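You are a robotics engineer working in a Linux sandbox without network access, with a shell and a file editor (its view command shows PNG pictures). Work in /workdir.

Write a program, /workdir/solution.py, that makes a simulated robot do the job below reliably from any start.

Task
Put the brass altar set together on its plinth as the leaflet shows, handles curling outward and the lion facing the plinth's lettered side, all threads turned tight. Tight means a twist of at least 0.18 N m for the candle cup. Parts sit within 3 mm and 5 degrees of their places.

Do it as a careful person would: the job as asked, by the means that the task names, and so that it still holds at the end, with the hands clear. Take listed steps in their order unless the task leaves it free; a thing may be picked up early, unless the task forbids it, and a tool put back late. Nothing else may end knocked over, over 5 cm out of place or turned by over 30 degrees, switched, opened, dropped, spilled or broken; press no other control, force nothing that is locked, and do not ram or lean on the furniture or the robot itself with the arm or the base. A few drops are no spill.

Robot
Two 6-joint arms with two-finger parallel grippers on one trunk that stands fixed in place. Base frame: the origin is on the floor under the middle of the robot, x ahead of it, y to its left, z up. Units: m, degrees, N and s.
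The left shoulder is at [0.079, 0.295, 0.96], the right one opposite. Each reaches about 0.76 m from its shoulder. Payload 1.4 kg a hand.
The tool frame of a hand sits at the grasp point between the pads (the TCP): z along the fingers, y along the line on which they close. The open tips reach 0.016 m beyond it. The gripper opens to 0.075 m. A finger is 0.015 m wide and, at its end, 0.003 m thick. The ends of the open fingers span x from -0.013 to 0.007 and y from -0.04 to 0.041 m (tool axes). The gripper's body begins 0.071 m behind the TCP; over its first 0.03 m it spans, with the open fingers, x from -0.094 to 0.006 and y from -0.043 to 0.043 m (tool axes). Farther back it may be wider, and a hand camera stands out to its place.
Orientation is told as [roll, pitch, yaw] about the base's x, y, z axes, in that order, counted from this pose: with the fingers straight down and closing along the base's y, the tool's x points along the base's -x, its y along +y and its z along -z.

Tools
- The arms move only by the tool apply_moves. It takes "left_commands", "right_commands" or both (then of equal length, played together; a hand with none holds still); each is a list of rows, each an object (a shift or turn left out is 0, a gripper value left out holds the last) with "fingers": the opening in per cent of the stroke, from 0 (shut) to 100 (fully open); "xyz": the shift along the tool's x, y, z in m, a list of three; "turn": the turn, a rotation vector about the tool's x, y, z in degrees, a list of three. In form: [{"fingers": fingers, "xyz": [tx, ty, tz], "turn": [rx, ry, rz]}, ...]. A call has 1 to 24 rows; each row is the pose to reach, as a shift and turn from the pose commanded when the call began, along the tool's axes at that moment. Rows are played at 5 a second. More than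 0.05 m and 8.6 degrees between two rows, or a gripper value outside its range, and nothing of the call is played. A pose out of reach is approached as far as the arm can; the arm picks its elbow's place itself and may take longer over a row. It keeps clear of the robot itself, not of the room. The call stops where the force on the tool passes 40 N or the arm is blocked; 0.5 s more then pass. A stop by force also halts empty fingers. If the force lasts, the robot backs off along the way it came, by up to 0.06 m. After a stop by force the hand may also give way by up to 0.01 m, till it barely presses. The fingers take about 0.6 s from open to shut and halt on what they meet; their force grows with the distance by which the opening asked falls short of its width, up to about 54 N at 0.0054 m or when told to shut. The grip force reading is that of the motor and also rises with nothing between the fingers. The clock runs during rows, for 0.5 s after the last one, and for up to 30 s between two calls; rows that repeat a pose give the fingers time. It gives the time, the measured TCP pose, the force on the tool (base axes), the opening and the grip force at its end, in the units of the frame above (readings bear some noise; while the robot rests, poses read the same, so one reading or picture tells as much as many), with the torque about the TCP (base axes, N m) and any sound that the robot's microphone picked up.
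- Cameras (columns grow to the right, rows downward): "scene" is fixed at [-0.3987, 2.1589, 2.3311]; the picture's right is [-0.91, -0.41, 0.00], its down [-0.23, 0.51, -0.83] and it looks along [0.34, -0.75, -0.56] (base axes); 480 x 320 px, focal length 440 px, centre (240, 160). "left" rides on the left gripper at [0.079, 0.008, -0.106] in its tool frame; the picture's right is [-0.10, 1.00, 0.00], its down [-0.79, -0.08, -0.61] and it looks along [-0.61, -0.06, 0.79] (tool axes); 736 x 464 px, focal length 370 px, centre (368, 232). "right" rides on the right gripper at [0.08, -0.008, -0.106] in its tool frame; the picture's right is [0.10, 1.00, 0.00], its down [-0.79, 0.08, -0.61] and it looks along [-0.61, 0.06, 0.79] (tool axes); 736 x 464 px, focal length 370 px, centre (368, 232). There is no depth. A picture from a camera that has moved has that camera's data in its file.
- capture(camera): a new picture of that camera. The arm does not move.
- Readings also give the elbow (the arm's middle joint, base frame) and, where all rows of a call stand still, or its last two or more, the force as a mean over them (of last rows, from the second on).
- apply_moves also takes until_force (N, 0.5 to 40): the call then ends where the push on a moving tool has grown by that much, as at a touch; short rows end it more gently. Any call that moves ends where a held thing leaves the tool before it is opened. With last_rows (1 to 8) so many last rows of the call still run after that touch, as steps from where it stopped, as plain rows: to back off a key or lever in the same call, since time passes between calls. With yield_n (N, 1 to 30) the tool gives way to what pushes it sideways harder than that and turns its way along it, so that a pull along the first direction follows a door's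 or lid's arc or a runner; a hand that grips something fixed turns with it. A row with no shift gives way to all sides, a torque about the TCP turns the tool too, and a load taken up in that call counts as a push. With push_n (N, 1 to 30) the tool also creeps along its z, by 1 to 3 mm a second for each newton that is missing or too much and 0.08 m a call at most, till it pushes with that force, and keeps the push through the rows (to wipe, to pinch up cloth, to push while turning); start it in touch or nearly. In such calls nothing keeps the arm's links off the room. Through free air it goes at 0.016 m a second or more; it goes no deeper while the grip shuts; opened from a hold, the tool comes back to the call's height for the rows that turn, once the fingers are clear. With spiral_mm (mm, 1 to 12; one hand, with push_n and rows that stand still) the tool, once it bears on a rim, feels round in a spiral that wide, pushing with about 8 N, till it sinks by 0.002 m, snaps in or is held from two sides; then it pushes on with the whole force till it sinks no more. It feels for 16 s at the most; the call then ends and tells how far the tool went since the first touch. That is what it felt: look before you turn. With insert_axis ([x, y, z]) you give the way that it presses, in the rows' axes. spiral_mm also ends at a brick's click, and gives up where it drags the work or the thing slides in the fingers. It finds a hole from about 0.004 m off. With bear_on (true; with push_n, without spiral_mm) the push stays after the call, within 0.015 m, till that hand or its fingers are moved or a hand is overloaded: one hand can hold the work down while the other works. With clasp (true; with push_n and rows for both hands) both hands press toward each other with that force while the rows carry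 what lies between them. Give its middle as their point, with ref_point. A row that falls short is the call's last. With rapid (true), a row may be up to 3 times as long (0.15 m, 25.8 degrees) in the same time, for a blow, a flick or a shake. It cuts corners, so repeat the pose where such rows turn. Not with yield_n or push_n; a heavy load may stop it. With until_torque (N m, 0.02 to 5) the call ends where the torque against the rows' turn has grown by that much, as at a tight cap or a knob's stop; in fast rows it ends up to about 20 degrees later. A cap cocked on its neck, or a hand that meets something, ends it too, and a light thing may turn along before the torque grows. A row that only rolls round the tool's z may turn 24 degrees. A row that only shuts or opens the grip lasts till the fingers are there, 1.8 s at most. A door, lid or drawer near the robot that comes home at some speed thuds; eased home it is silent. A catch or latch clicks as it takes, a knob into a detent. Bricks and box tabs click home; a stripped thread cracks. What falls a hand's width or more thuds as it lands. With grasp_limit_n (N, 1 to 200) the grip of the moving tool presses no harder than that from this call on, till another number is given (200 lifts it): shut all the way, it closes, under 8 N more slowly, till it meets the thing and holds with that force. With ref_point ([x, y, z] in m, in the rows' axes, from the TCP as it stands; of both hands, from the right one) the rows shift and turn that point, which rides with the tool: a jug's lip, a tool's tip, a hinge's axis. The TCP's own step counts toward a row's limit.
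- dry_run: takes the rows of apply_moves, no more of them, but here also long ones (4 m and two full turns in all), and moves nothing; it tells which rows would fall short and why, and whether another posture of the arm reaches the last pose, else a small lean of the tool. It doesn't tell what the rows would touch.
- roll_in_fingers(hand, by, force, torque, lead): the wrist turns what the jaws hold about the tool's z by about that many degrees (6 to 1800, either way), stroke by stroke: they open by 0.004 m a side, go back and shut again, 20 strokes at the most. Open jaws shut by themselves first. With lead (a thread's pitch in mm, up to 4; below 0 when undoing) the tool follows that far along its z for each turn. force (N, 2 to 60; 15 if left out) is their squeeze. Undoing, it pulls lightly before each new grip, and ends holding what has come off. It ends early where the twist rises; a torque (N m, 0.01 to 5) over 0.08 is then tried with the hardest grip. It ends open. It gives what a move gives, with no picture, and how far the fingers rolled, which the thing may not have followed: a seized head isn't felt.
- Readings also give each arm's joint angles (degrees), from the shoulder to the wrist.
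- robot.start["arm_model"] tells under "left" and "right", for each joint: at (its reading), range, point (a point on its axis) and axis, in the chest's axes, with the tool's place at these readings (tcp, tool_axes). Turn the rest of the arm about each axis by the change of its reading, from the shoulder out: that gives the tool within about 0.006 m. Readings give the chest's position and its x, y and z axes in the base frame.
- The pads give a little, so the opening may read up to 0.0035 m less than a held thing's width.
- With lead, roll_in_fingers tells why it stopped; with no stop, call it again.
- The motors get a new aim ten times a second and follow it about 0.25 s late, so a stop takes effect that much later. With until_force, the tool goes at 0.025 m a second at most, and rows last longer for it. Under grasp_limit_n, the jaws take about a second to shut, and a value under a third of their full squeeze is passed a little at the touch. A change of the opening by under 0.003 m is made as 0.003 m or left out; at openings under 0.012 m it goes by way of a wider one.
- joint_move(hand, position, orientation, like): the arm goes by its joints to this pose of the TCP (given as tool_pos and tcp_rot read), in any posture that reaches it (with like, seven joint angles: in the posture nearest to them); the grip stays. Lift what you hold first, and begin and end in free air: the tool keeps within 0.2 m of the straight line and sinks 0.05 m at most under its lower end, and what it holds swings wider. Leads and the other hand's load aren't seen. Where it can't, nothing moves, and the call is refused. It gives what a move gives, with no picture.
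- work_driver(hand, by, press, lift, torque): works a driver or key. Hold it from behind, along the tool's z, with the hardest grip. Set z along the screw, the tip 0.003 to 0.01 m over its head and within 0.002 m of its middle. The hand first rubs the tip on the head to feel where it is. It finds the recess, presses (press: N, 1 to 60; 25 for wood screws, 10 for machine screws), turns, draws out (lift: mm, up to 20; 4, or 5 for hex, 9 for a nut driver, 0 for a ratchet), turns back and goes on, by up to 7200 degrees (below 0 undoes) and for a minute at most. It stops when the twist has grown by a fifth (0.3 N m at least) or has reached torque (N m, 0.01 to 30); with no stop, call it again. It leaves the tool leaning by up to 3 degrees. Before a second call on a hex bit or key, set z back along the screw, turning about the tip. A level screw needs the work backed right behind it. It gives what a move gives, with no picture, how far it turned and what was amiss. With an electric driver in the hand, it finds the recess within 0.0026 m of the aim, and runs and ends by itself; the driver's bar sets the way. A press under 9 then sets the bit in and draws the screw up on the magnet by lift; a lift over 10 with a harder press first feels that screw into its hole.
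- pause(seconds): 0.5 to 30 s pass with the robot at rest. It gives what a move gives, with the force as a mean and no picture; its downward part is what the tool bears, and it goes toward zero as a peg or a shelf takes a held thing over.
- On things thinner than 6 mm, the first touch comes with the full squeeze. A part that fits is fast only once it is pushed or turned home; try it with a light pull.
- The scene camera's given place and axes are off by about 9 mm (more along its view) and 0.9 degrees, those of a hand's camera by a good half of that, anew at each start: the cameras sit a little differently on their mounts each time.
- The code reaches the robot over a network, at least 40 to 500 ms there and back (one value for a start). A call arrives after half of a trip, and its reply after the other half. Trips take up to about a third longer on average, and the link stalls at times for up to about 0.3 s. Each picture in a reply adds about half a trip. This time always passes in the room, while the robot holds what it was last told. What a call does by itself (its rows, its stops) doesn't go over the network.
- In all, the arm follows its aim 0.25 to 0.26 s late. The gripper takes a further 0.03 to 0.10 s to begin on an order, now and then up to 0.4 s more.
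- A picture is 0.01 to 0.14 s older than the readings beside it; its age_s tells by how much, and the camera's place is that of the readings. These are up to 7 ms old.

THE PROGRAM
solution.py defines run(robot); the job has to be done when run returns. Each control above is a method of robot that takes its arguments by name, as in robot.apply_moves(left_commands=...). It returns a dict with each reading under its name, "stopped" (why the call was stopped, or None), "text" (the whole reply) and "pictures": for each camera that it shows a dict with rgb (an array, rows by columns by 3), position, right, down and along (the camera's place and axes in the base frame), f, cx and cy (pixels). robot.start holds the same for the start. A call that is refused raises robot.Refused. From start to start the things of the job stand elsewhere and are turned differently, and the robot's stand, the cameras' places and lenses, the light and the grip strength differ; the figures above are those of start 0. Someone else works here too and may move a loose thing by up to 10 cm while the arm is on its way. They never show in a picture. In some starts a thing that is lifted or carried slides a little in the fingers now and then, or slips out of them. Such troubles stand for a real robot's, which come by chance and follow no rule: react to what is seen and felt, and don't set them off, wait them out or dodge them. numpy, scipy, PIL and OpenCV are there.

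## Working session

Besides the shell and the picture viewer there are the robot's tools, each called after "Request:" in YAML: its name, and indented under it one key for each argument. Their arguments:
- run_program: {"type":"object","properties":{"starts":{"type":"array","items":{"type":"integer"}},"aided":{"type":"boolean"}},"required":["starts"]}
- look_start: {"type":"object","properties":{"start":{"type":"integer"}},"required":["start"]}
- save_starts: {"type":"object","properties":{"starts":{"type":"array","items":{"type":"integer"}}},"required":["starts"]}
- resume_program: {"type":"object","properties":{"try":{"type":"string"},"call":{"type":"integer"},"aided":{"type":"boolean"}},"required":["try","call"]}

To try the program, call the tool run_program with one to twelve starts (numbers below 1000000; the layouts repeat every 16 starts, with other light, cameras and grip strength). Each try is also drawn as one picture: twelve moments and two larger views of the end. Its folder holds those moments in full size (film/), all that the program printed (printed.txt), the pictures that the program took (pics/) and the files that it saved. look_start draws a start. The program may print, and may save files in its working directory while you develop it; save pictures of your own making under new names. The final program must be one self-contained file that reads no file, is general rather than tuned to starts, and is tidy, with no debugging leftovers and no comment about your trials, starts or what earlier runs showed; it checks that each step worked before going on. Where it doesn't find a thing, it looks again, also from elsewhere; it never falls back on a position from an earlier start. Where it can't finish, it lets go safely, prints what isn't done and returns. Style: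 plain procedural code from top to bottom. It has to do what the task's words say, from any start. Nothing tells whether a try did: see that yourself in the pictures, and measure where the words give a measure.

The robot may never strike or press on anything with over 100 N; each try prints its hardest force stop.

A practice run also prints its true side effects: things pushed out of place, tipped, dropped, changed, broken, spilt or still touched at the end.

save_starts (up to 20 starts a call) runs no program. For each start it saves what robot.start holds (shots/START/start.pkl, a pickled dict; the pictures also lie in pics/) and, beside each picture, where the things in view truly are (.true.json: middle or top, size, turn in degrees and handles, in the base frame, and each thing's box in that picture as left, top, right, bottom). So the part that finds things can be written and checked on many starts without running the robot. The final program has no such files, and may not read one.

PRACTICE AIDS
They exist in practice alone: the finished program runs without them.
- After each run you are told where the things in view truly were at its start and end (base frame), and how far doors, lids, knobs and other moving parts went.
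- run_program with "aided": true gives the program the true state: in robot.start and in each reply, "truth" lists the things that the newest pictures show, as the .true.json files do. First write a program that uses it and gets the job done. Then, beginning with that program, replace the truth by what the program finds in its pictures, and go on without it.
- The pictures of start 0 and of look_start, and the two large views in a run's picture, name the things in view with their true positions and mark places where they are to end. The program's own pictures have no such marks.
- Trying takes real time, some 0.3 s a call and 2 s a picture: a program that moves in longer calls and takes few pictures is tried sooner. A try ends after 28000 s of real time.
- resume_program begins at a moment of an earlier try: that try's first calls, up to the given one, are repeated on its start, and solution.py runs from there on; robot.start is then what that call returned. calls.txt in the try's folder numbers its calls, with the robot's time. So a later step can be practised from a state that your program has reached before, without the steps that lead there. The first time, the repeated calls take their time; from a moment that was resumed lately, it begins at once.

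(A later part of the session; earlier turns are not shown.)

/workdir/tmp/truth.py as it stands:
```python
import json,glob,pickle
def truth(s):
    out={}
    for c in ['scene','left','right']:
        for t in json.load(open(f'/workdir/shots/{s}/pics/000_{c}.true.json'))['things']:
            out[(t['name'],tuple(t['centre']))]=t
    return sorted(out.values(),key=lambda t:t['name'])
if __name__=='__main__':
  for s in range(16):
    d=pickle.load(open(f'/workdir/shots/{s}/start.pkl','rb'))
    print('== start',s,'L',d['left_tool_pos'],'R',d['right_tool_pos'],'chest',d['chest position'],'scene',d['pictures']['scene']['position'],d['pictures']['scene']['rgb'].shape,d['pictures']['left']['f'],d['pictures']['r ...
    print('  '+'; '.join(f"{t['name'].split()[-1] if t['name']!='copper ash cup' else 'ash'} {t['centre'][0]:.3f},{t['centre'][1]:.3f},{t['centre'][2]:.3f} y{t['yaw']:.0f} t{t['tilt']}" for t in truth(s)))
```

View /workdir/tmp/scenes.png

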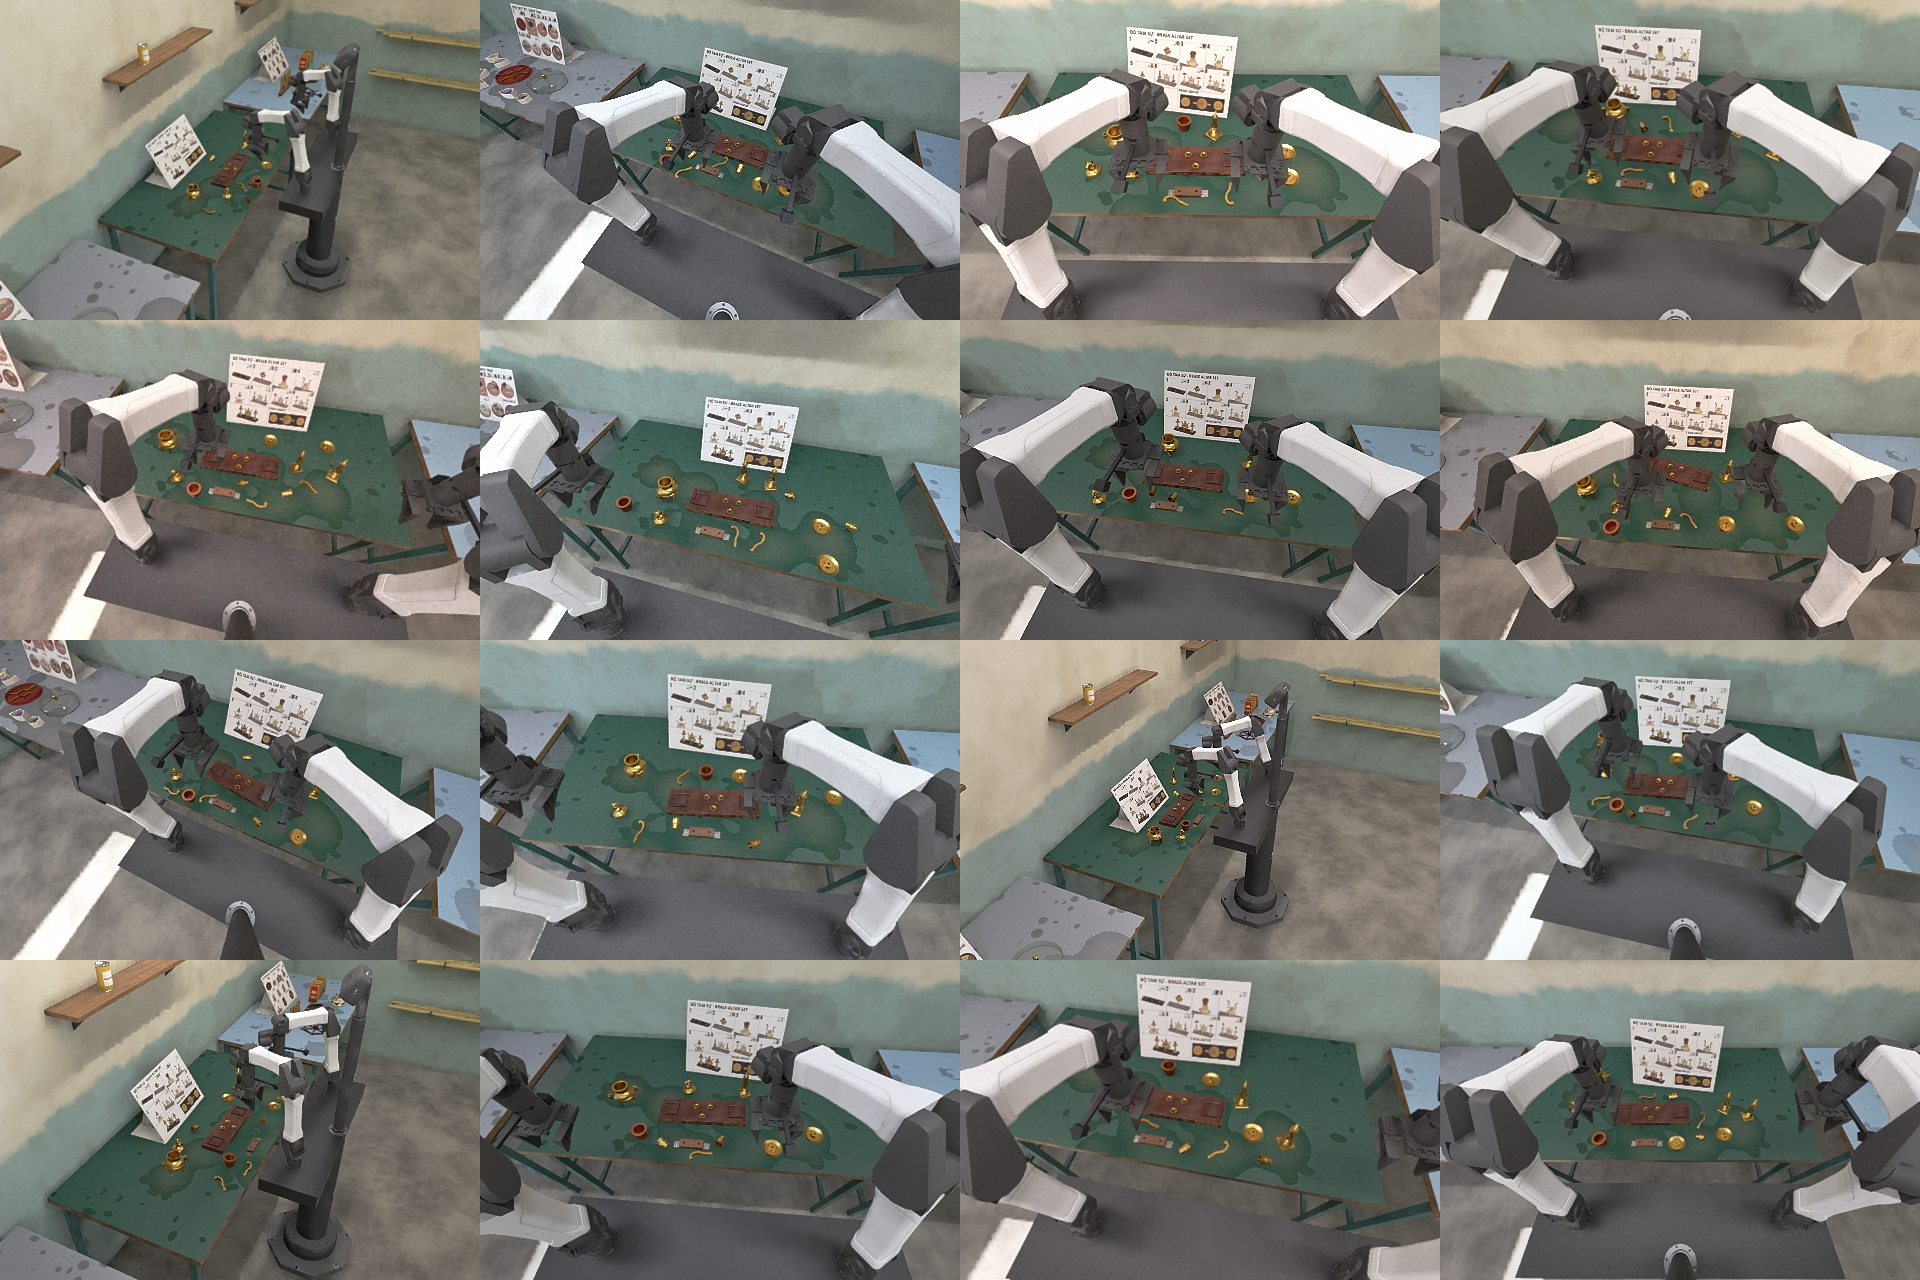

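View /workdir/tmp/lefts.png

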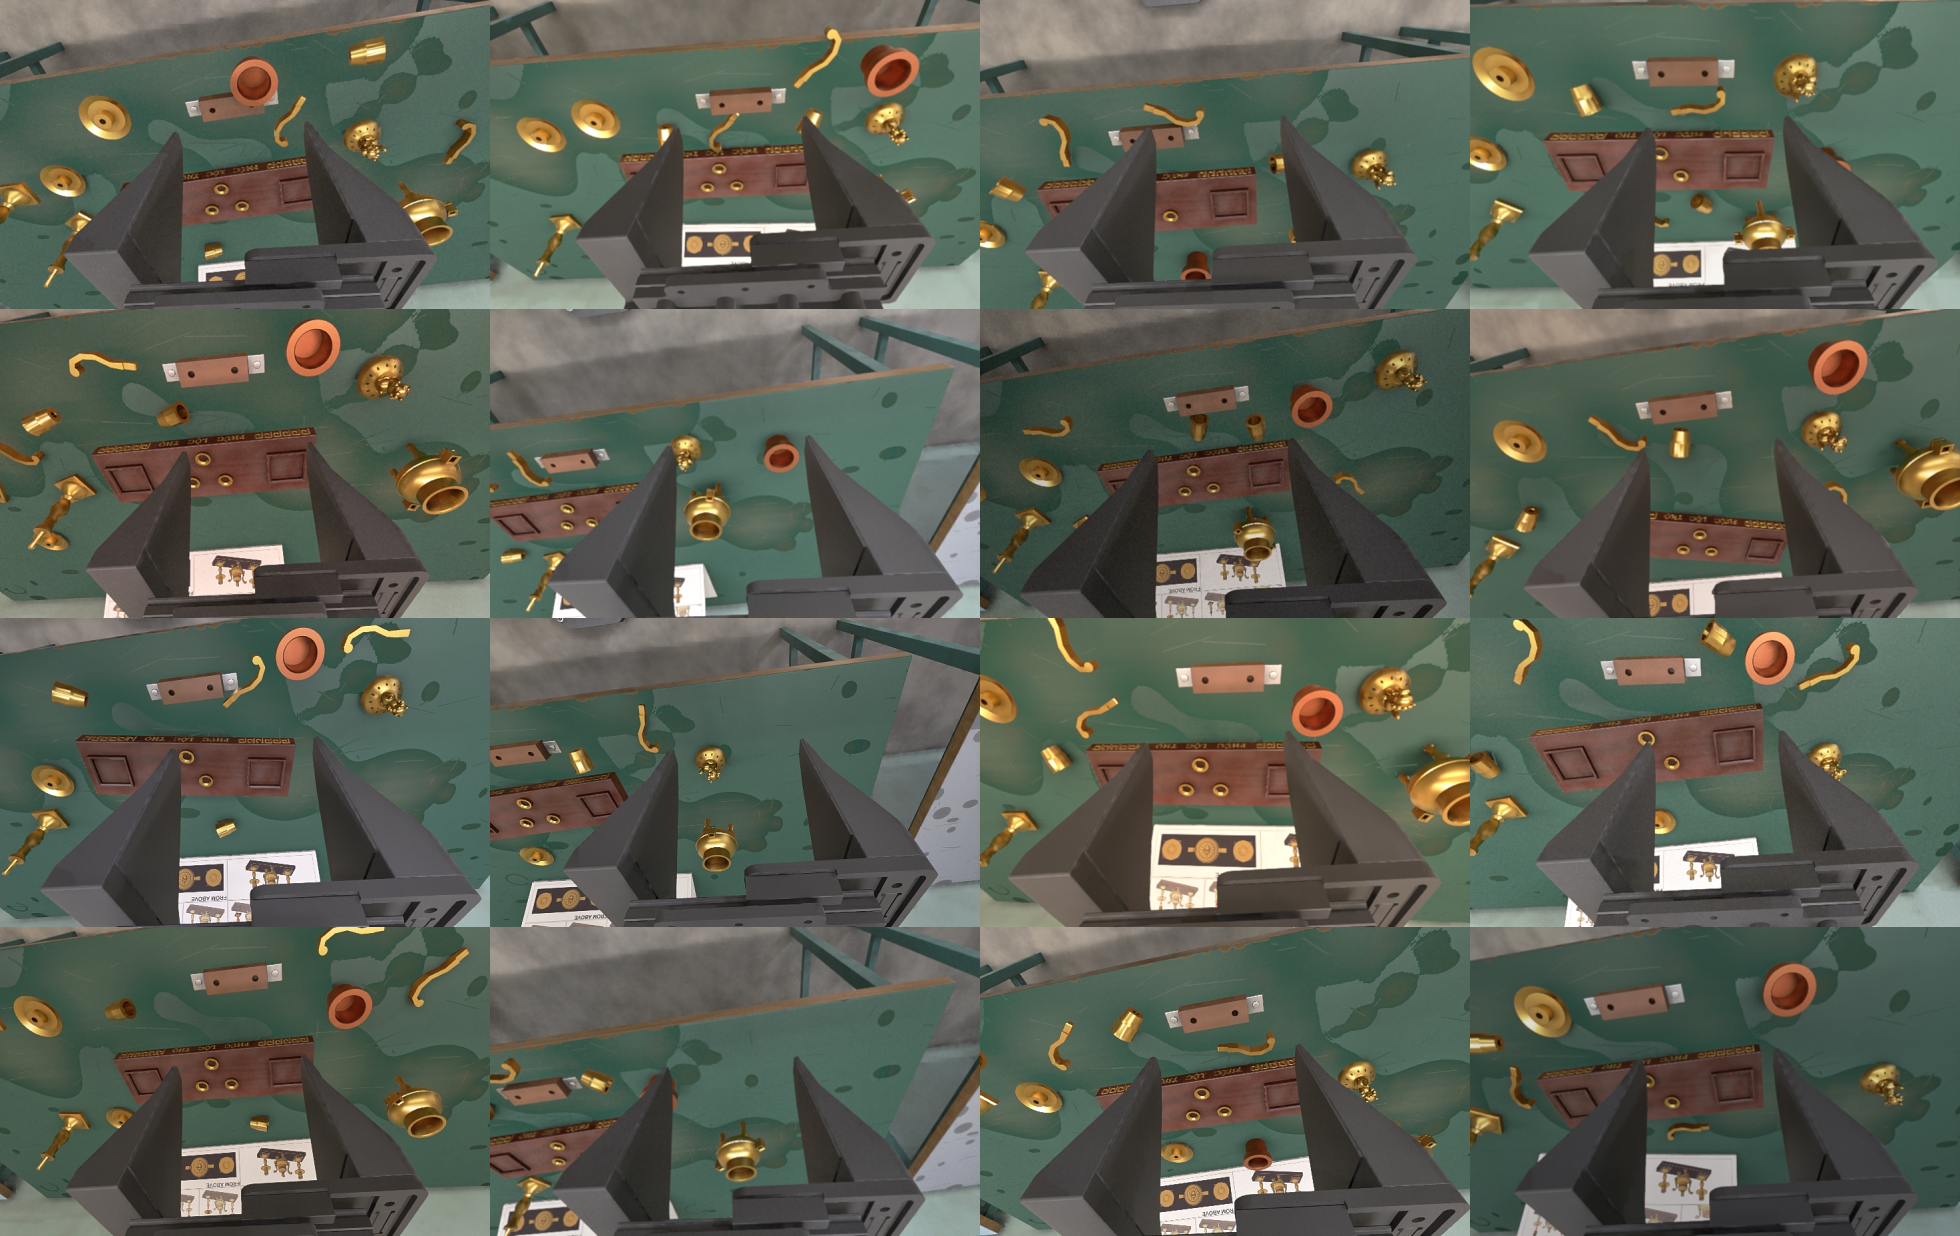

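```bash
cd /workdir
cat > solution.py <<'E'
import os, sys, time, pickle
import numpy as np
from scipy.spatial.transform import Rotation as Rot
R0=np.diag([-1.,1,-1])
def run(robot):
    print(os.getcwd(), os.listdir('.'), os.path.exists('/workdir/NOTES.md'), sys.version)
    print([a for a in dir(robot) if not a.startswith('_')])
    print(robot.start.get('truth'))
    r=robot.joint_move(hand='right',position=[0.25,-0.45,1.0],orientation=[0,0,0]); print(r['text'])
    for p,o in [([0.55,0.245,1.06],[0,-45,0]),([0.62,0.245,1.04],[0,-50,0]),([0.66,0.30,1.05],[0,-50,0]),([0.66,0.19,1.05],[0,-50,0]),([0.65,0.30,0.98],[0,-50,0]),([0.65,0.19,0.98],[0,-50,0])]:
        try:
            r=robot.joint_move(hand='left',position=p,orientation=o); print(r['text'])
        except robot.Refused as e:
            print('refused',e); continue
        r=robot.capture(camera='left'); print(r['text']); print({k:v for k,v in r['pictures']['left'].items() if k!='rgb'})
    r=robot.apply_moves(left_commands=[{'xyz':[0,0,-0.02]}]); print(r['text'], r.keys(), r['pictures'].keys())
    r=robot.dry_run(left_commands=[{'xyz':[0,0,0.3]}]); print(r['text'], r.keys())
E
```

```text
(no output)
```

Request:
run_program:
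  starts: [10]
  aided: true

```text
start 10: the program ran to its end; ended at 10 s after 15 calls; force stops 0; side effects: none; picture: runs/003_start10/film.png
truly, at the start (base frame, m): wooden plinth middle [0.505, 0.15, 0.757], turned -90.0 degrees; brass censer middle [0.495, 0.489, 0.788], turned 163.0 degrees; copper ash cup middle [0.391, 0.302, 0.763], turned 23.0 degrees; lion lid middle [0.379, 0.39, 0.771], turned -82.0 degrees; curled handle middle [0.404, 0.005, 0.747], turned 27.0 degrees; brass candlestick middle [0.695, -0.157, 0.806], turned -12.0 degrees; drip pan middle [0.375, -0.15, 0.748], turned 23.0 degrees; curled handle middle [0.302, 0.005, 0.747], turned 100.0 degrees; brass candlestick middle [0.629, -0.248, 0.806], turned 93.0 degrees; drip pan middle [0.434, -0.331, 0.748], turned -54.0 degrees; candle cup middle [0.6, -0.006, 0.755], turned 162.0 degrees; candle cup middle [0.471, -0.089, 0.755], turned -155.0 degrees; leaflet middle [0.732, 0.245, 0.873], turned -90.0 degrees
truly, at the end (base frame, m): wooden plinth middle [0.505, 0.15, 0.757], turned -90.0 degrees; brass censer middle [0.495, 0.489, 0.788], turned 163.0 degrees; copper ash cup middle [0.391, 0.302, 0.763], turned 23.0 degrees; lion lid middle [0.379, 0.39, 0.771], turned -82.0 degrees; curled handle middle [0.404, 0.005, 0.747], turned 27.0 degrees; brass candlestick middle [0.695, -0.157, 0.806], turned -12.0 degrees; drip pan middle [0.375, -0.15, 0.748], turned 23.0 degrees; brass candlestick middle [0.629, -0.248, 0.806], turned 93.0 degrees; drip pan middle [0.434, -0.331, 0.748], turned -54.0 degrees; candle cup middle [0.6, -0.006, 0.755], turned 162.0 degrees; candle cup middle [0.471, -0.089, 0.755], turned -155.0 degrees; leaflet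 middle [0.732, 0.245, 0.873], turned -90.0 degrees
6 , 0.9956, 0.0747]), 'down': array([ 0.0469, -0.0774,  0.9959]), 'along': array([ 0.9973, -0.0523, -0.0509]), 'f': 370.1, 'cx': 368.0, 'cy': 232.0, 'age_s': 0.053}
time: 8.6
left_tool_pos: [0.6505, 0.1909, 0.9816]
left_tcp_rot: [0.0, -50.2, -0.1]
left_ft_force: [-4.5, 1.0, -1.6]
left_ft_torque: [0.02, -0.03, -0.02]
left_opening: 0.075
left_grasp_force: 0.1
left_joint angles: [12.5, 41.4, 0.0, 59.7, 29.4, 99.4, 8.0]
left_elbow: [0.2499, 0.2581, 1.158]
right_tool_pos: [0.2503, -0.4511, 0.9998]
right_tcp_rot: [-0.3, -0.1, -0.3]
right_ft_force: [0.8, -0.5, 1.2]
right_ft_torque: [-0.05, -0.02, -0.02]
right_opening: 0.075
right_grasp_force: 0.1
right_joint angles: [-32.7, 1.3, 0.0, 98.7, 79.7, 90.2, -32.4]
right_elbow: [0.082, -0.314, 1.224]
chest position: [0.0, 0.0001, 0.96]
chest axes: [[1.0, 0.0, 0.0], [0.0, 1.0, 0.0], [0.0, 0.0, 1.0]]
taken
{'position': array([0.5172, 0.1994, 0.9884]), 'right': array([0.0673, 0.9949, 0.075 ]), 'down': array([ 0.0319, -0.0773,  0.9965]), 'along': array([ 0.9972, -0.0648, -0.037 ]), 'f': 370.1, 'cx': 368.0, 'cy': 232.0, 'age_s': 0.031}
time: 9.5
left_tool_pos: [0.6371, 0.19, 0.9921]
left_tcp_rot: [0.0, -50.0, -0.3]
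left_ft_force: [3.7, -0.9, 1.5]
left_ft_torque: [0.02, -0.05, -0.02]
left_opening: 0.075
left_grasp_force: 0.0
left_joint angles: [12.9, 37.9, 0.0, 63.0, 29.8, 99.7, 8.2]
left_elbow: [0.2379, 0.2589, 1.168]
right_tool_pos: [0.2506, -0.4508, 0.9997]
right_tcp_rot: [-0.3, -0.1, -0.3]
right_ft_force: [0.9, -0.4, -0.3]
right_ft_torque: [-0.01, -0.02, -0.02]
right_opening: 0.075
right_grasp_force: 0.0
right_joint angles: [-32.6, 1.3, 0.0, 98.7, 79.7, 90.2, -32.4]
right_elbow: [0.082, -0.314, 1.224]
left joints allow a turn about the tool's z of: [130.0, -110.0]
chest position: [0.0, 0.0001, 0.96]
chest axes: [[1.0, 0.0, 0.0], [0.0, 1.0, 0.0], [0.0, 0.0, 1.0]] dict_keys(['stopped', 'text', 'time', 'left_tool_pos', 'left_tcp_rot', 'left_ft_force', 'left_ft_torque', 'left_opening', 'left_grasp_force', 'left_joint angles', 'left_elbow', 'right_tool_pos', 'right_tcp_rot', 'right_ft_force', 'right_ft_torque', 'right_opening', 'right_grasp_force', 'right_joint angles', 'right_elbow', "left joints allow a turn about the tool's z of", 'chest position', 'chest axes', 'truth', 'pictures']) dict_keys([])
left hand would fall short: row 1 (row 1: the arm is stretched; short by 0.188 m and 0.0 degrees; no clear posture reaches the last pose from here) dict_keys(['stopped', 'text', 'left hand would fall short', 'truth', 'pictures'])
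```

```bash
cd /workdir; ls -R runs/003_start10; head -30 runs/003_start10/printed.txt | cut -c1-600; cat runs/003_start10/calls.txt; grep -n "refused" runs/003_start10/printed.txt; ls
```

```text
runs/003_start10:
calls.txt
film
film.png
pics
printed.txt
solution.py

runs/003_start10/film:
00_0s.png
01_0s.png
02_0s.png
03_6s.png
04_6s.png
05_6s.png
06_6s.png
07_6s.png
08_6s.png
09_10s.png
10_10s.png
11_10s.png

runs/003_start10/pics:
000_left.json
000_left.png
000_right.json
000_right.png
000_scene.json
000_scene.png
003_left.json
003_left.png
005_left.json
005_left.png
007_left.json
007_left.png
010_left.json
010_left.png
012_left.json
012_left.png
014_left.json
014_left.png
/workdir/runs/003_start10 ['.link', 'solution.py', 'printed.txt', 'pics'] True 3.13.15 (main, Aug  5 2026, 12:25:43) [GCC 15.3.0]
['Refused', 'start']
[{'name': 'wooden plinth', 'centre': [0.505, 0.15, 0.757], 'size': [0.35, 0.11, 0.034], 'yaw': -90.0, 'tilt': 0, 'foot_top_z': [0.74, 0.774]}, {'name': 'brass censer', 'centre': [0.495, 0.489, 0.788], 'size': [0.114, 0.087, 0.097], 'yaw': 163.0, 'tilt': 0, 'foot_top_z': [0.74, 0.837]}, {'name': 'copper ash cup', 'centre': [0.391, 0.302, 0.763], 'size': [0.058, 0.058, 0.046], 'yaw': 23.0, 'tilt': 0, 'foot_top_z': [0.74, 0.786]}, {'name': 'lion lid', 'centre': [0.379, 0.39, 0.771], 'size': [0.058, 0.058, 0.063], 'yaw': -82.0, 'tilt': 0, 'foot_top_z': [0.74, 0.803]}, {'name': 'curled handle', 'ce
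time: 1.5
left_tool_pos: [0.3394, 0.2011, 0.9655]
left_tcp_rot: [-0.4, -0.1, -0.4]
left_ft_force: [-0.8, 0.6, 0.0]
left_ft_torque: [-0.01, -0.02, -0.02]
left_opening: 0.075
left_grasp_force: 0.0
left_joint angles: [16.9, 14.3, 0.0, 91.7, 73.8, 89.6, 16.5]
left_elbow: [0.142, 0.2752, 1.216]
right_tool_pos: [0.251, -0.4504, 1.0001]
right_tcp_rot: [-0.4, -0.2, -0.2]
right_ft_force: [0.6, 0.0, 1.7]
right_ft_torque: [-0.04, -0.02, -0.03]
right_opening: 0.075
right_grasp_force: 0.0
right_joint angles: [-32.5, 1.3, 0.0, 98.7, 79.7, 90.2, -32.3]
right_elbow: [0.082, -0.314, 1.224]
chest position: [0.0, 0.0001, 0.96]
chest axes: [[1.0, -0.0001, 0.0], [0.0001, 1.0, 0.0], [0.0, 0.0, 1.0]]
time: 2.5
left_tool_pos: [0.5498, 0.2444, 1.0599]
left_tcp_rot: [-0.6, -45.1, 0.3]
left_ft_force: [-4.1, -0.2, -2.0]
left_ft_torque: [-0.01, -0.02, 0.04]
left_opening: 0.075
left_grasp_force: 0.0
left_joint angles: [7.7, 19.4, 0.0, 72.6, 43.2, 95.0, 5.6]
1 1.5 s joint_move
2 2.5 s joint_move
3 2.6 s capture
4 3.6 s joint_move
5 3.7 s capture
6 4.8 s joint_move
7 4.9 s capture
8 6.0 s joint_move
9 6.1 s capture
10 7.5 s joint_move
11 7.6 s capture
12 8.6 s joint_move
13 8.7 s capture
14 9.5 s apply_moves
15 9.6 s dry_run
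pics
runs
shots
solution.py
start0
tmp
```

View /workdir/runs/003_start10/film.png

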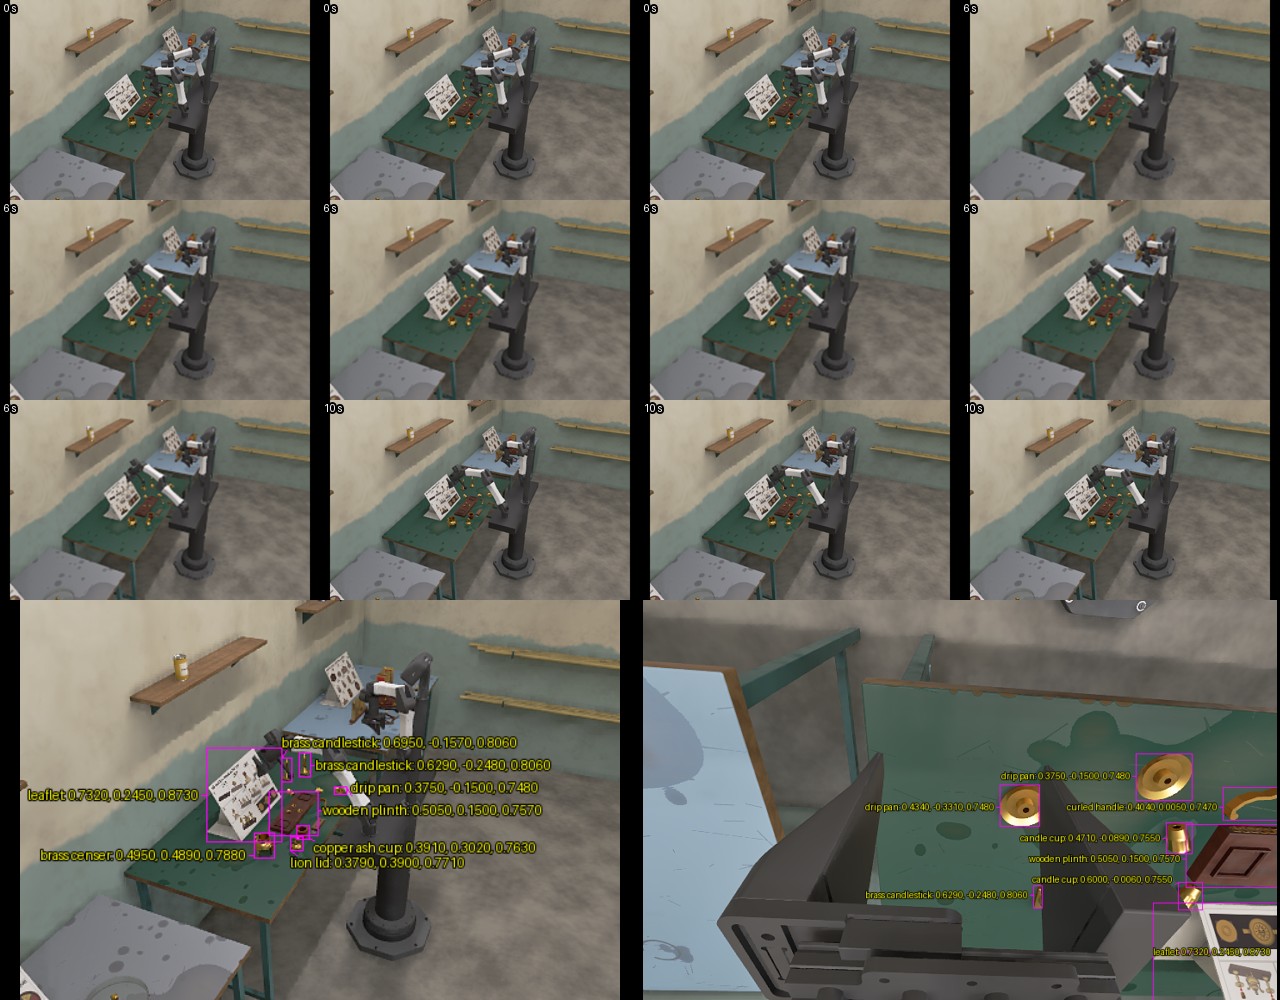

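```bash
cd /workdir; cat > tmp/mont.py <<'E'
import sys,cv2,numpy as np
# usage: mont.py out cols scale rot files...
out,cols,sc,rot=sys.argv[1],int(sys.argv[2]),float(sys.argv[3]),int(sys.argv[4])
ims=[]
for f in sys.argv[5:]:
    i=cv2.imread(f)
    if rot: i=i[::-1,::-1].copy()
    i=cv2.resize(i,None,fx=sc,fy=sc,interpolation=cv2.INTER_CUBIC if sc>1 else cv2.INTER_AREA)
    cv2.putText(i,f.split('/')[-1],(4,14),0,0.5,(0,255,255),1)
    ims.append(i)
h=max(i.shape[0] for i in ims); w=max(i.shape[1] for i in ims)
ims=[cv2.copyMakeBorder(i,0,h-i.shape[0],0,w-i.shape[1],0) for i in ims]
while len(ims)%cols: ims.append(np.zeros_like(ims[0]))
cv2.imwrite(out,np.vstack([np.hstack(ims[r:r+cols]) for r in range(0,len(ims),cols)]))
E
P=runs/003_start10/pics; python3 tmp/mont.py tmp/m.png 2 1.3 1 $P/005_left.png $P/007_left.png $P/012_left.png $P/014_left.png
```

```text
(no output)
```

View /workdir/tmp/m.png

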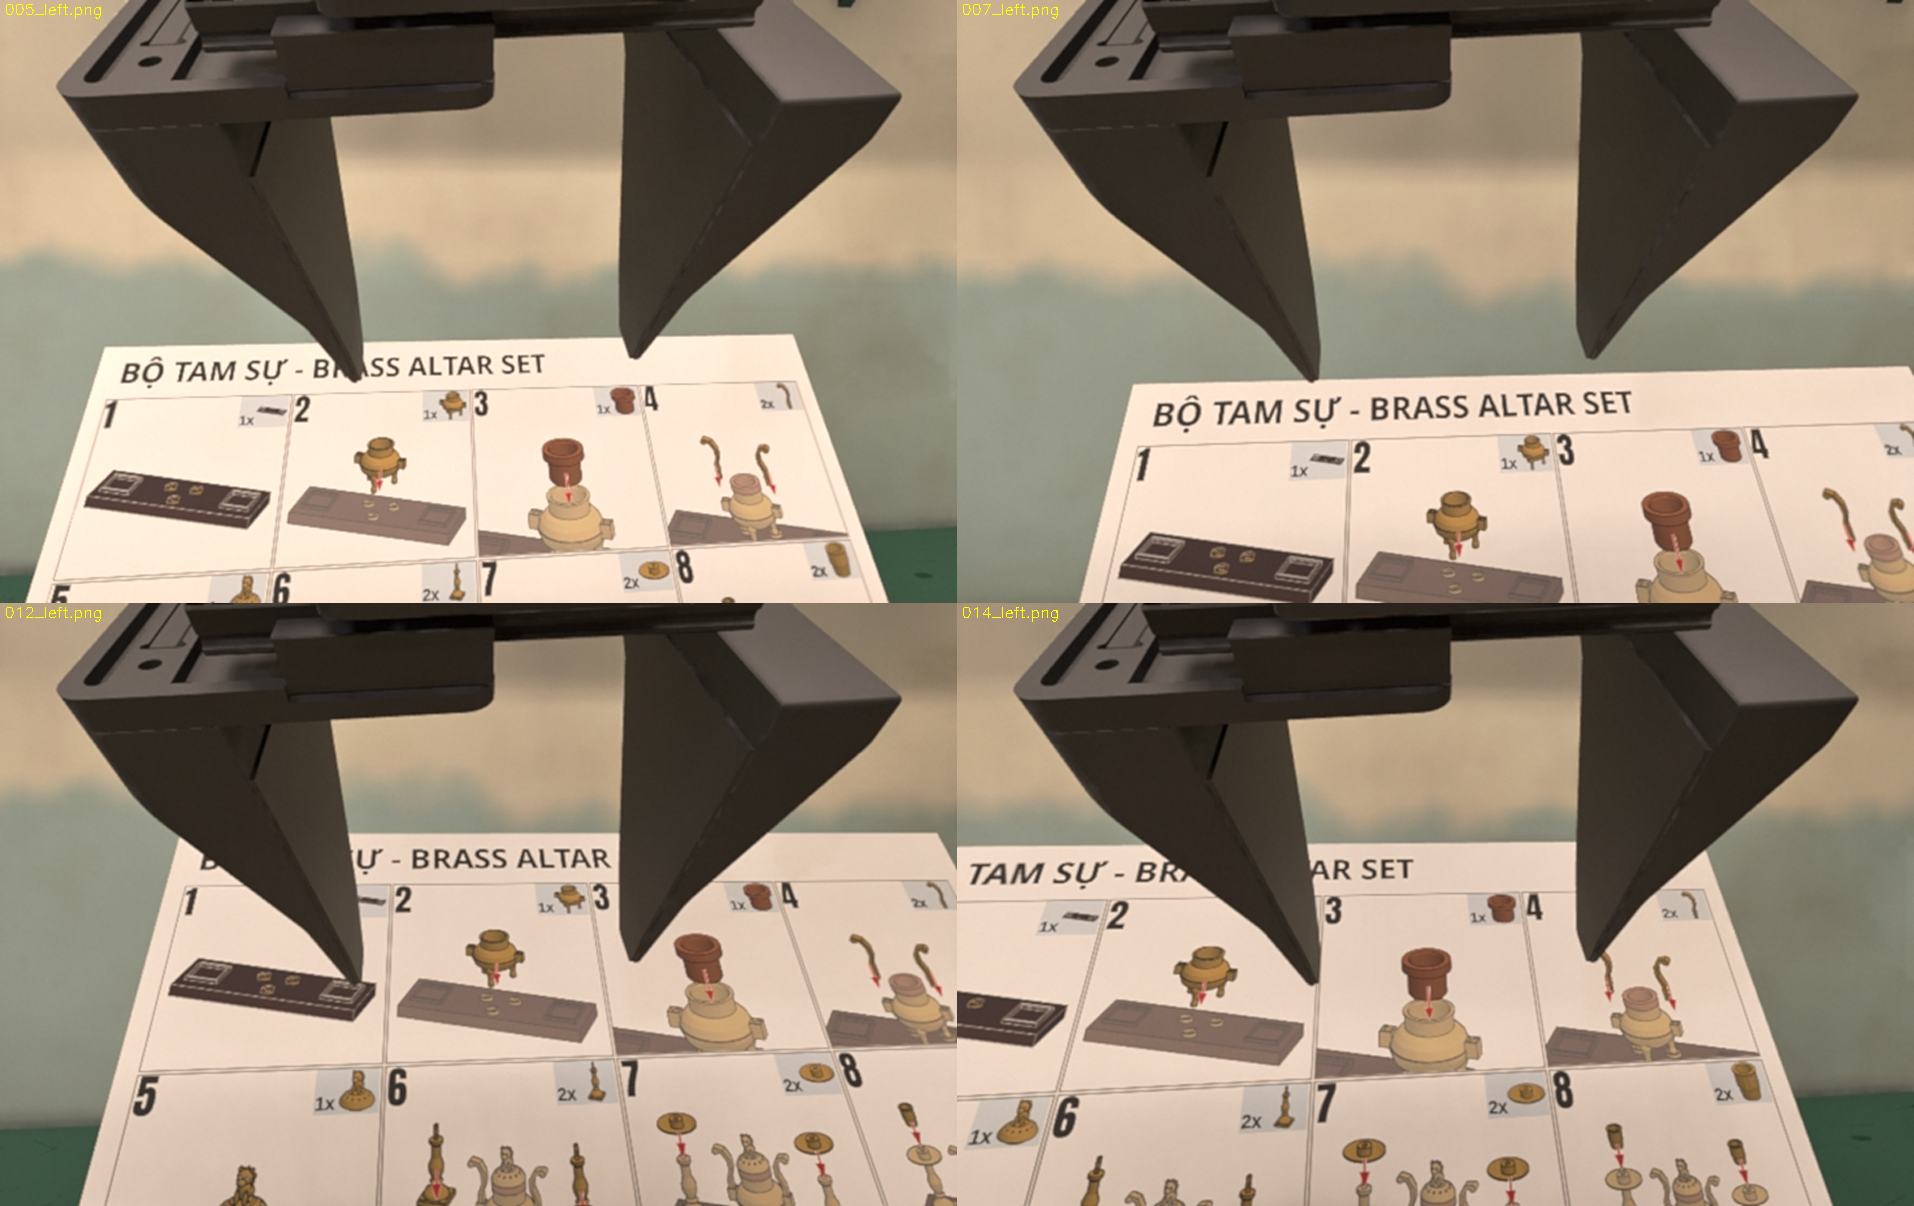

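```bash
cd /workdir; python3 - <<'E'
import pickle, numpy as np
from scipy.spatial.transform import Rotation as Rot
np.set_printoptions(precision=4,suppress=True)
def fk(m,q):
    R=np.eye(3); t=np.zeros(3); pts=[];axs=[]
    for i in range(7):
        a=np.array(m['axis'][i]); p=np.array(m['point'][i])
        pts.append(R@p+t); axs.append(R@a)
        if np.linalg.norm(a)<.5: continue
        Ri=Rot.from_rotvec(a/np.linalg.norm(a)*np.radians(q[i]-m['at'][i])).as_matrix()
        t=R@(p-Ri@p)+t; R=R@Ri
    return R@np.array(m['tcp'])+t, R@np.array(m['tool_axes']).T, np.array(pts),np.array(axs)
for s in [0,1,5,8]:
  d=pickle.load(open(f'shots/{s}/start.pkl','rb'))
  for h in ['left','right']:
    m=d['arm_model'][h]
    p,R,pts,axs=fk(m,[0,0,0,90,0,90,0])
    print(s,h,p,R.ravel()); 
    if s==0: print(pts); print(axs); print(m['range'])
    P=d['pictures'][h]
    Rt=Rot.from_euler('xyz',d[h+'_tcp_rot'],degrees=True).as_matrix()@np.diag([-1,1,-1.])
    print('  cam',Rt.T@(P['position']-d[h+'_tool_pos']),Rt.T@P['right'],Rt.T@P['along'])
E
```

```text
0 left [0.5653 0.3    0.28  ] [ 0.      0.0001  1.      0.      1.     -0.0001 -1.      0.      0.0001]
[[ 0.06    0.3    -0.0409]
 [ 0.08    0.2999  0.    ]
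 [ 0.08    0.2999  0.    ]
 [ 0.08    0.3     0.2641]
 [ 0.325   0.3     0.324 ]
 [ 0.399   0.3     0.3635]
 [ 0.4343  0.3     0.324 ]]
[[ 0.      0.     -1.    ]
 [ 0.0001  1.      0.    ]
 [ 0.      0.      0.    ]
 [ 0.0001  1.      0.    ]
 [ 0.0001  1.      0.    ]
 [-0.      0.      1.    ]
 [-1.      0.0001 -0.0001]]
[[-148.0, 173.0], [-88.0, 118.0], [0.0, 0.0], [2.0, 175.0], [-88.0, 88.0], [2.0, 178.0], [-118.0, 118.0]]
  cam [ 0.0799  0.0092 -0.1062] [-0.0978  0.9952  0.0014] [-0.6083 -0.0609  0.7914]
0 right [ 0.5653 -0.3     0.28  ] [-0.0001  0.      1.     -0.0001  1.     -0.     -1.     -0.0001 -0.    ]
[[ 0.06   -0.3    -0.0409]
 [ 0.08   -0.3     0.    ]
 [ 0.08   -0.3     0.    ]
 [ 0.08   -0.3     0.264 ]
 [ 0.325  -0.3     0.324 ]
 [ 0.3989 -0.3     0.3635]
 [ 0.4343 -0.3     0.324 ]]
[[ 0.      0.      1.    ]
 [ 0.0001  1.      0.    ]
 [ 0.      0.      0.    ]
 [ 0.0001  1.     -0.    ]
 [ 0.0001  1.      0.    ]
 [-0.0001  0.     -1.    ]
 [ 1.     -0.     -0.    ]]
[[-148.0, 173.0], [-88.0, 118.0], [0.0, 0.0], [2.0, 175.0], [-88.0, 88.0], [2.0, 178.0], [-118.0, 118.0]]
  cam [ 0.0802 -0.0076 -0.1071] [0.0964 0.9953 0.0003] [-0.6086  0.0587  0.7912]
1 left [0.5652 0.3    0.28  ] [-0.0001  0.0001  1.     -0.      1.     -0.     -1.     -0.0001 -0.0001]
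  cam [ 0.0796  0.0068 -0.1061] [-0.0983  0.9951  0.001 ] [-0.6082 -0.0608  0.7916]
1 right [ 0.5653 -0.2999  0.2801] [ 0.0001  0.      1.      0.0001  1.      0.     -1.      0.0001  0.0001]
  cam [ 0.0794 -0.0082 -0.1068] [0.0971 0.9953 0.0008] [-0.6083  0.0588  0.7915]
5 left [0.5653 0.3001 0.28  ] [ 0.0001 -0.0001  1.     -0.      1.      0.0001 -1.     -0.      0.0001]
  cam [ 0.0806  0.0067 -0.1062] [-0.0984  0.9952  0.0005] [-0.6095 -0.0606  0.7904]
5 right [ 0.5653 -0.3     0.2799] [-0.0001 -0.0001  1.      0.0002  1.      0.0001 -1.      0.0001 -0.    ]
  cam [ 0.0794 -0.0084 -0.107 ] [ 0.0962  0.9954 -0.0006] [-0.6094  0.0594  0.7907]
8 left [0.5653 0.3    0.2801] [ 0.0001  0.      1.      0.      1.     -0.     -1.      0.      0.0001]
  cam [ 0.0804  0.007  -0.106 ] [-0.0981  0.9952  0.0002] [-0.6101 -0.0603  0.79  ]
8 right [ 0.5653 -0.3     0.28  ] [-0.      0.      1.     -0.      1.     -0.     -1.     -0.     -0.0001]
  cam [ 0.0792 -0.0087 -0.1069] [ 0.0961  0.9953 -0.0009] [-0.6101  0.0596  0.79  ]
```

```bash
mkdir -p /workdir/dev; cd /workdir; cat > dev/kin.py <<'E'
import numpy as np
from scipy.spatial.transform import Rotation as Rot
np.set_printoptions(precision=4,suppress=True,linewidth=160)
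R0=np.diag([-1.,1,-1])
SIDE={'left':1,'right':-1}
def pose(R=np.eye(3),p=(0,0,0)):
    T=np.eye(4);T[:3,:3]=R;T[:3,3]=p;return T
def inv(T):
    return pose(T[:3,:3].T,-T[:3,:3].T@T[:3,3])
def rot(axis,deg):
    v={'x':(1,0,0),'y':(0,1,0),'z':(0,0,1)}.get(axis) if isinstance(axis,str) else axis
    v=np.array(v,float);return Rot.from_rotvec(v/np.linalg.norm(v)*np.radians(deg)).as_matrix()
def unit(v):
    v=np.asarray(v,float);return v/np.linalg.norm(v)
def tool(r,h):
    return pose(Rot.from_euler('xyz',r[h+'_tcp_rot'],degrees=True).as_matrix()@R0,r[h+'_tool_pos'])
def rpy(T):
    return Rot.from_matrix(T[:3,:3]@R0).as_euler('xyz',degrees=True).tolist()
def campose(P):
    R=np.array([P['right'],P['down'],P['along']]).T
    return pose(Rot.from_matrix(R).as_matrix(),P['position'])
def ik(h,T):
    """joint angles (deg, 6) and the margin to limits; nan if out of reach"""
    s=SIDE[h];R=T[:3,:3]
    W=T[:3,3]-0.1663*R[:,2]-0.044*R[:,0]-np.array([0.06,0.3*s,0.96])
    a=np.arctan2(W[1],W[0]);r=np.hypot(W[0],W[1])-0.02
    L=rot('z',-np.degrees(a))@R
    z=L[:,2]
    yaw=np.arcsin(np.clip(z[1],-1,1));phi=np.arctan2(-z[2],z[0])
    M=(rot('y',np.degrees(phi))@rot('z',np.degrees(yaw))).T@L
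    roll=np.arctan2(M[2,1],M[1,1])
    wx,wz=r-0.074*np.cos(phi),W[2]+0.074*np.sin(phi)
    d=np.hypot(wx,wz);l1,l2=0.264,np.hypot(0.245,0.06)
    if d>l1+l2: return None
    j2=np.arctan2(wx,wz)-np.arccos(np.clip((l1*l1+d*d-l2*l2)/(2*l1*d),-1,1))
    j4=np.pi-np.arccos(np.clip((l1*l1+l2*l2-d*d)/(2*l1*l2),-1,1))+np.arctan2(0.06,0.245)
    j5=phi-(j2+j4-np.pi/2)
    return np.degrees([-s*a,j2,j4,j5,np.pi/2+s*yaw,-s*roll])
LIM=np.array([[-148,173],[-88,118],[20,175],[-88,88],[2,178],[-118,118]])
def margin(h,T):
    q=ik(h,T)
    if q is None: return -99
    return np.minimum(q-LIM[:,0],LIM[:,1]-q).min()
CAM={'left':pose(Rot.from_matrix(np.array([[-0.098,0.9952,0.0007],np.cross([-0.6093,-0.0606,0.7906],[-0.098,0.9952,0.0007]),[-0.6093,-0.0606,0.7906]]).T).as_matrix(),[0.080,0.008,-0.1065]),
     'right':pose(Rot.from_matrix(np.array([[0.0965,0.9953,0.0],np.cross([-0.6093,0.059,0.7908],[0.0965,0.9953,0]),[-0.6093,0.059,0.7908]]).T).as_matrix(),[0.080,-0.008,-0.1065])}
def toolR(az,tilt,roll):
    """fingers lean by tilt from straight down toward azimuth az, then roll about them"""
    return rot('z',az)@rot('y',-tilt)@R0@rot('z',roll)
def lookpose(h,R,target,dist,px=(368,110)):
    ray=CAM[h][:3,:3]@unit([(px[0]-368)/370,(px[1]-232)/370,1])
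    return pose(R,np.array(target)-R@(CAM[h][:3,3]+dist*ray))
if __name__=='__main__':
    import pickle
    for s in [0,1,5]:
        d=pickle.load(open(f'/workdir/shots/{s}/start.pkl','rb'))
        for h in SIDE: print(ik(h,tool(d,h)),d[h+'_joint angles'])
    print(ik('left',pose(Rot.from_euler('xyz',[0.0, -50.2, -0.1],degrees=True).as_matrix()@R0,[0.6505, 0.1909, 0.9816])),[12.5, 41.4, 0.0, 59.7, 29.4, 99.4, 8.0])
E
python3 dev/kin.py
```

```text
[15.8335 12.8459 93.4975 73.4211 90.273  15.5335] [15.8, 12.8, 0.0, 93.6, 73.4, 90.2, 15.5]
[-22.0764   5.5575 102.4641  71.9222  90.4085 -21.8769] [-22.1, 5.6, 0.0, 102.4, 72.0, 90.4, -21.9]
[ 10.2453   5.3776 102.2417  72.6244  89.6527   9.9453] [10.2, 5.4, 0.0, 102.2, 72.7, 89.6, 9.9]
[45.6225 20.9051 74.2586 84.6965 90.2836 45.3224] [45.7, 20.9, 0.0, 74.3, 84.7, 90.3, 45.3]
[-33.4532   4.401   91.5045  83.8751  90.3345 -33.2538] [-33.5, 4.4, 0.0, 91.5, 83.8, 90.3, -33.2]
[-32.7373   4.0215  96.5432  79.1979  90.56   -32.439 ] [-32.7, 4.1, 0.0, 96.5, 79.2, 90.5, -32.4]
[12.5107 41.3983 59.6704 29.399  99.5041  8.0181] [12.5, 41.4, 0.0, 59.7, 29.4, 99.4, 8.0]
```

```bash
cd /workdir; cat > dev/explore.py <<'E'
import sys,pickle
sys.path.insert(0,'/workdir/dev'); sys.path.insert(0,'/workdir/tmp')
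from kin import *
from truth import truth
def box(x0,x1,y0,y1,z0,z1,st=0.012):
    g=[np.linspace(a,b,max(2,int((b-a)/st)+2)) for a,b in ((x0,x1),(y0,y1),(z0,z1))]
    return np.array(np.meshgrid(*g)).reshape(3,-1).T
HAND=np.vstack([box(-0.013,0.007,-0.045,0.045,-0.02,0.016),box(-0.05,0.01,-0.06,0.06,-0.07,-0.02),box(-0.094,0.01,-0.06,0.06,-0.2,-0.07),box(0.05,0.115,-0.03,0.03,-0.145,-0.085)])
def clear(T,things):
    P=HAND@T[:3,:3].T+T[:3,3]
    c=P[:,2].min()-0.74
    for t in things:
        top=t['foot_top_z'][1]
        L=(P-t['centre'])@rot('z',t['yaw'])
        s=np.array(t['size'])/2
        if t['tilt']>30: s[:2]=s.max()
        d=np.maximum(np.c_[np.abs(L[:,:2])-s[:2],P[:,2]-top],0)
        c=min(c,np.linalg.norm(d,axis=1).min())
    return c
def plan(h,target,dist,az,el,things,px=(368,105)):
    want=-np.array([np.cos(np.radians(el))*np.cos(np.radians(az)),np.cos(np.radians(el))*np.sin(np.radians(az)),np.sin(np.radians(el))])
    ray=CAM[h][:3,:3]@unit([(px[0]-368)/370,(px[1]-232)/370,1])
    Rb=Rot.align_vectors([want],[ray])[0].as_matrix()
    best=None
    for sp in range(0,360,10):
        T=lookpose(h,rot(want,sp)@Rb,target,dist,px)
        m=margin(h,T)
        if m<5: continue
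        c=clear(T,things)
        if c<0.02: continue
        sc=min(m,25)+min(c,0.04)*500
        if best is None or sc>best[0]: best=(sc,T)
    return None if best is None else best[1]
class Rig:
    def __init__(s,robot): s.robot=robot; s.r=robot.start; s.log=[]
    def jm(s,h,T):
        s.r=s.robot.joint_move(hand=h,position=T[:3,3].tolist(),orientation=rpy(T))
    def lin(s,h,T,fingers=None,**kw):
        D=inv(tool(s.r,h))@T
        rv=Rot.from_matrix(D[:3,:3]).as_rotvec(degrees=True)
        n=int(max(1,np.ceil(np.linalg.norm(D[:3,3])/kw.pop('step',0.03)),np.ceil(np.linalg.norm(rv)/8)))
        n=min(n,24)
        rows=[dict(xyz=(D[:3,3]*(i+1)/n).tolist(),turn=(rv*(i+1)/n).tolist()) for i in range(n)]
        if fingers is not None:
            for r in rows: r['fingers']=fingers
        s.r=s.robot.apply_moves(**{h+'_commands':rows},**kw); return s.r
    def fingers(s,h,v,**kw):
        s.r=s.robot.apply_moves(**{h+'_commands':[dict(fingers=v)]*3},**kw); return s.r
    def hop(s,h,T):
        A=tool(s.r,h).copy()
        if A[2,3]<0.93:
            A[2,3]=0.93
            s.lin(h,A)
        B=T.copy(); B[2,3]=max(B[2,3],0.93)
        if margin(h,B)<0: B[:3,3]-=0.04*unit(np.r_[B[:2,3]-[0.06,0.3*SIDE[h]],0])
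        s.jm(h,B); s.lin(h,T)
    def shot(s,h,tag):
        s.r=s.robot.pause(seconds=0.5)
        r=s.robot.capture(camera=h)
        s.log.append(dict(tag=tag,hand=h,pic=r['pictures'][h],read={k:v for k,v in s.r.items() if k not in('pictures','text')}))
    def save(s): pickle.dump(s.log,open('log.pkl','wb'))
E
cat > solution.py <<'E'
import sys
sys.path.insert(0,'/workdir/dev')
from explore import *
def run(robot):
    g=Rig(robot)
    th=truth(4)+[dict(name='leaflet',centre=[0.8,0.1,0.87],size=[0.4,0.2,0.27],yaw=-90,tilt=0,foot_top_z=[0.74,1.0])]
    th.append(dict(name='block',centre=[0.345,0.14,0.75],size=[0.12,0.04,0.02],yaw=-90,tilt=0,foot_top_z=[0.74,0.77]))
    def find(n,y): return min([t for t in th if n in t['name']],key=lambda t:abs(t['centre'][1]-y))
    park={'left':pose(R0,[0.2,0.5,1.0]),'right':pose(R0,[0.2,-0.5,1.0])}
    g.jm('right',park['right'])
    V=[(180,85),(180,60),(180,38),(130,45),(230,45),(100,60),(260,60)]
    for h,lst in [('left',[('censer',0.4,0.2),('lid',0.3,0.17),('ash',0.3,0.18),('block',0,0.18),('plinth',0,0.2),('candle cup',0.07,0.17),('handle',0,0.17)]),('right',[('stick',-0.3,0.22),('pan',0,0.18),('candle cup',-0.1,0.17),('handle',-0.2,0.17)])]:
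        for n,y,d in lst:
            t=find(n,y)
            for az,el in V:
                for dd in (0,0.02,0.04,0.07):
                    T=plan(h,t['centre'],d+dd,az,el,th)
                    if T is not None: break
                if T is None: print(n,az,el,'none'); continue
                try: g.hop(h,T)
                except robot.Refused as e: print(n,az,el,e); continue
                g.shot(h,f'{n}_{az}_{el}'); print(n,az,el,dd,g.r['stopped'])
        A=tool(g.r,h);A[2,3]=0.95; g.lin(h,A); g.jm(h,park[h])
    g.save()
E
```

```text
(no output)
```

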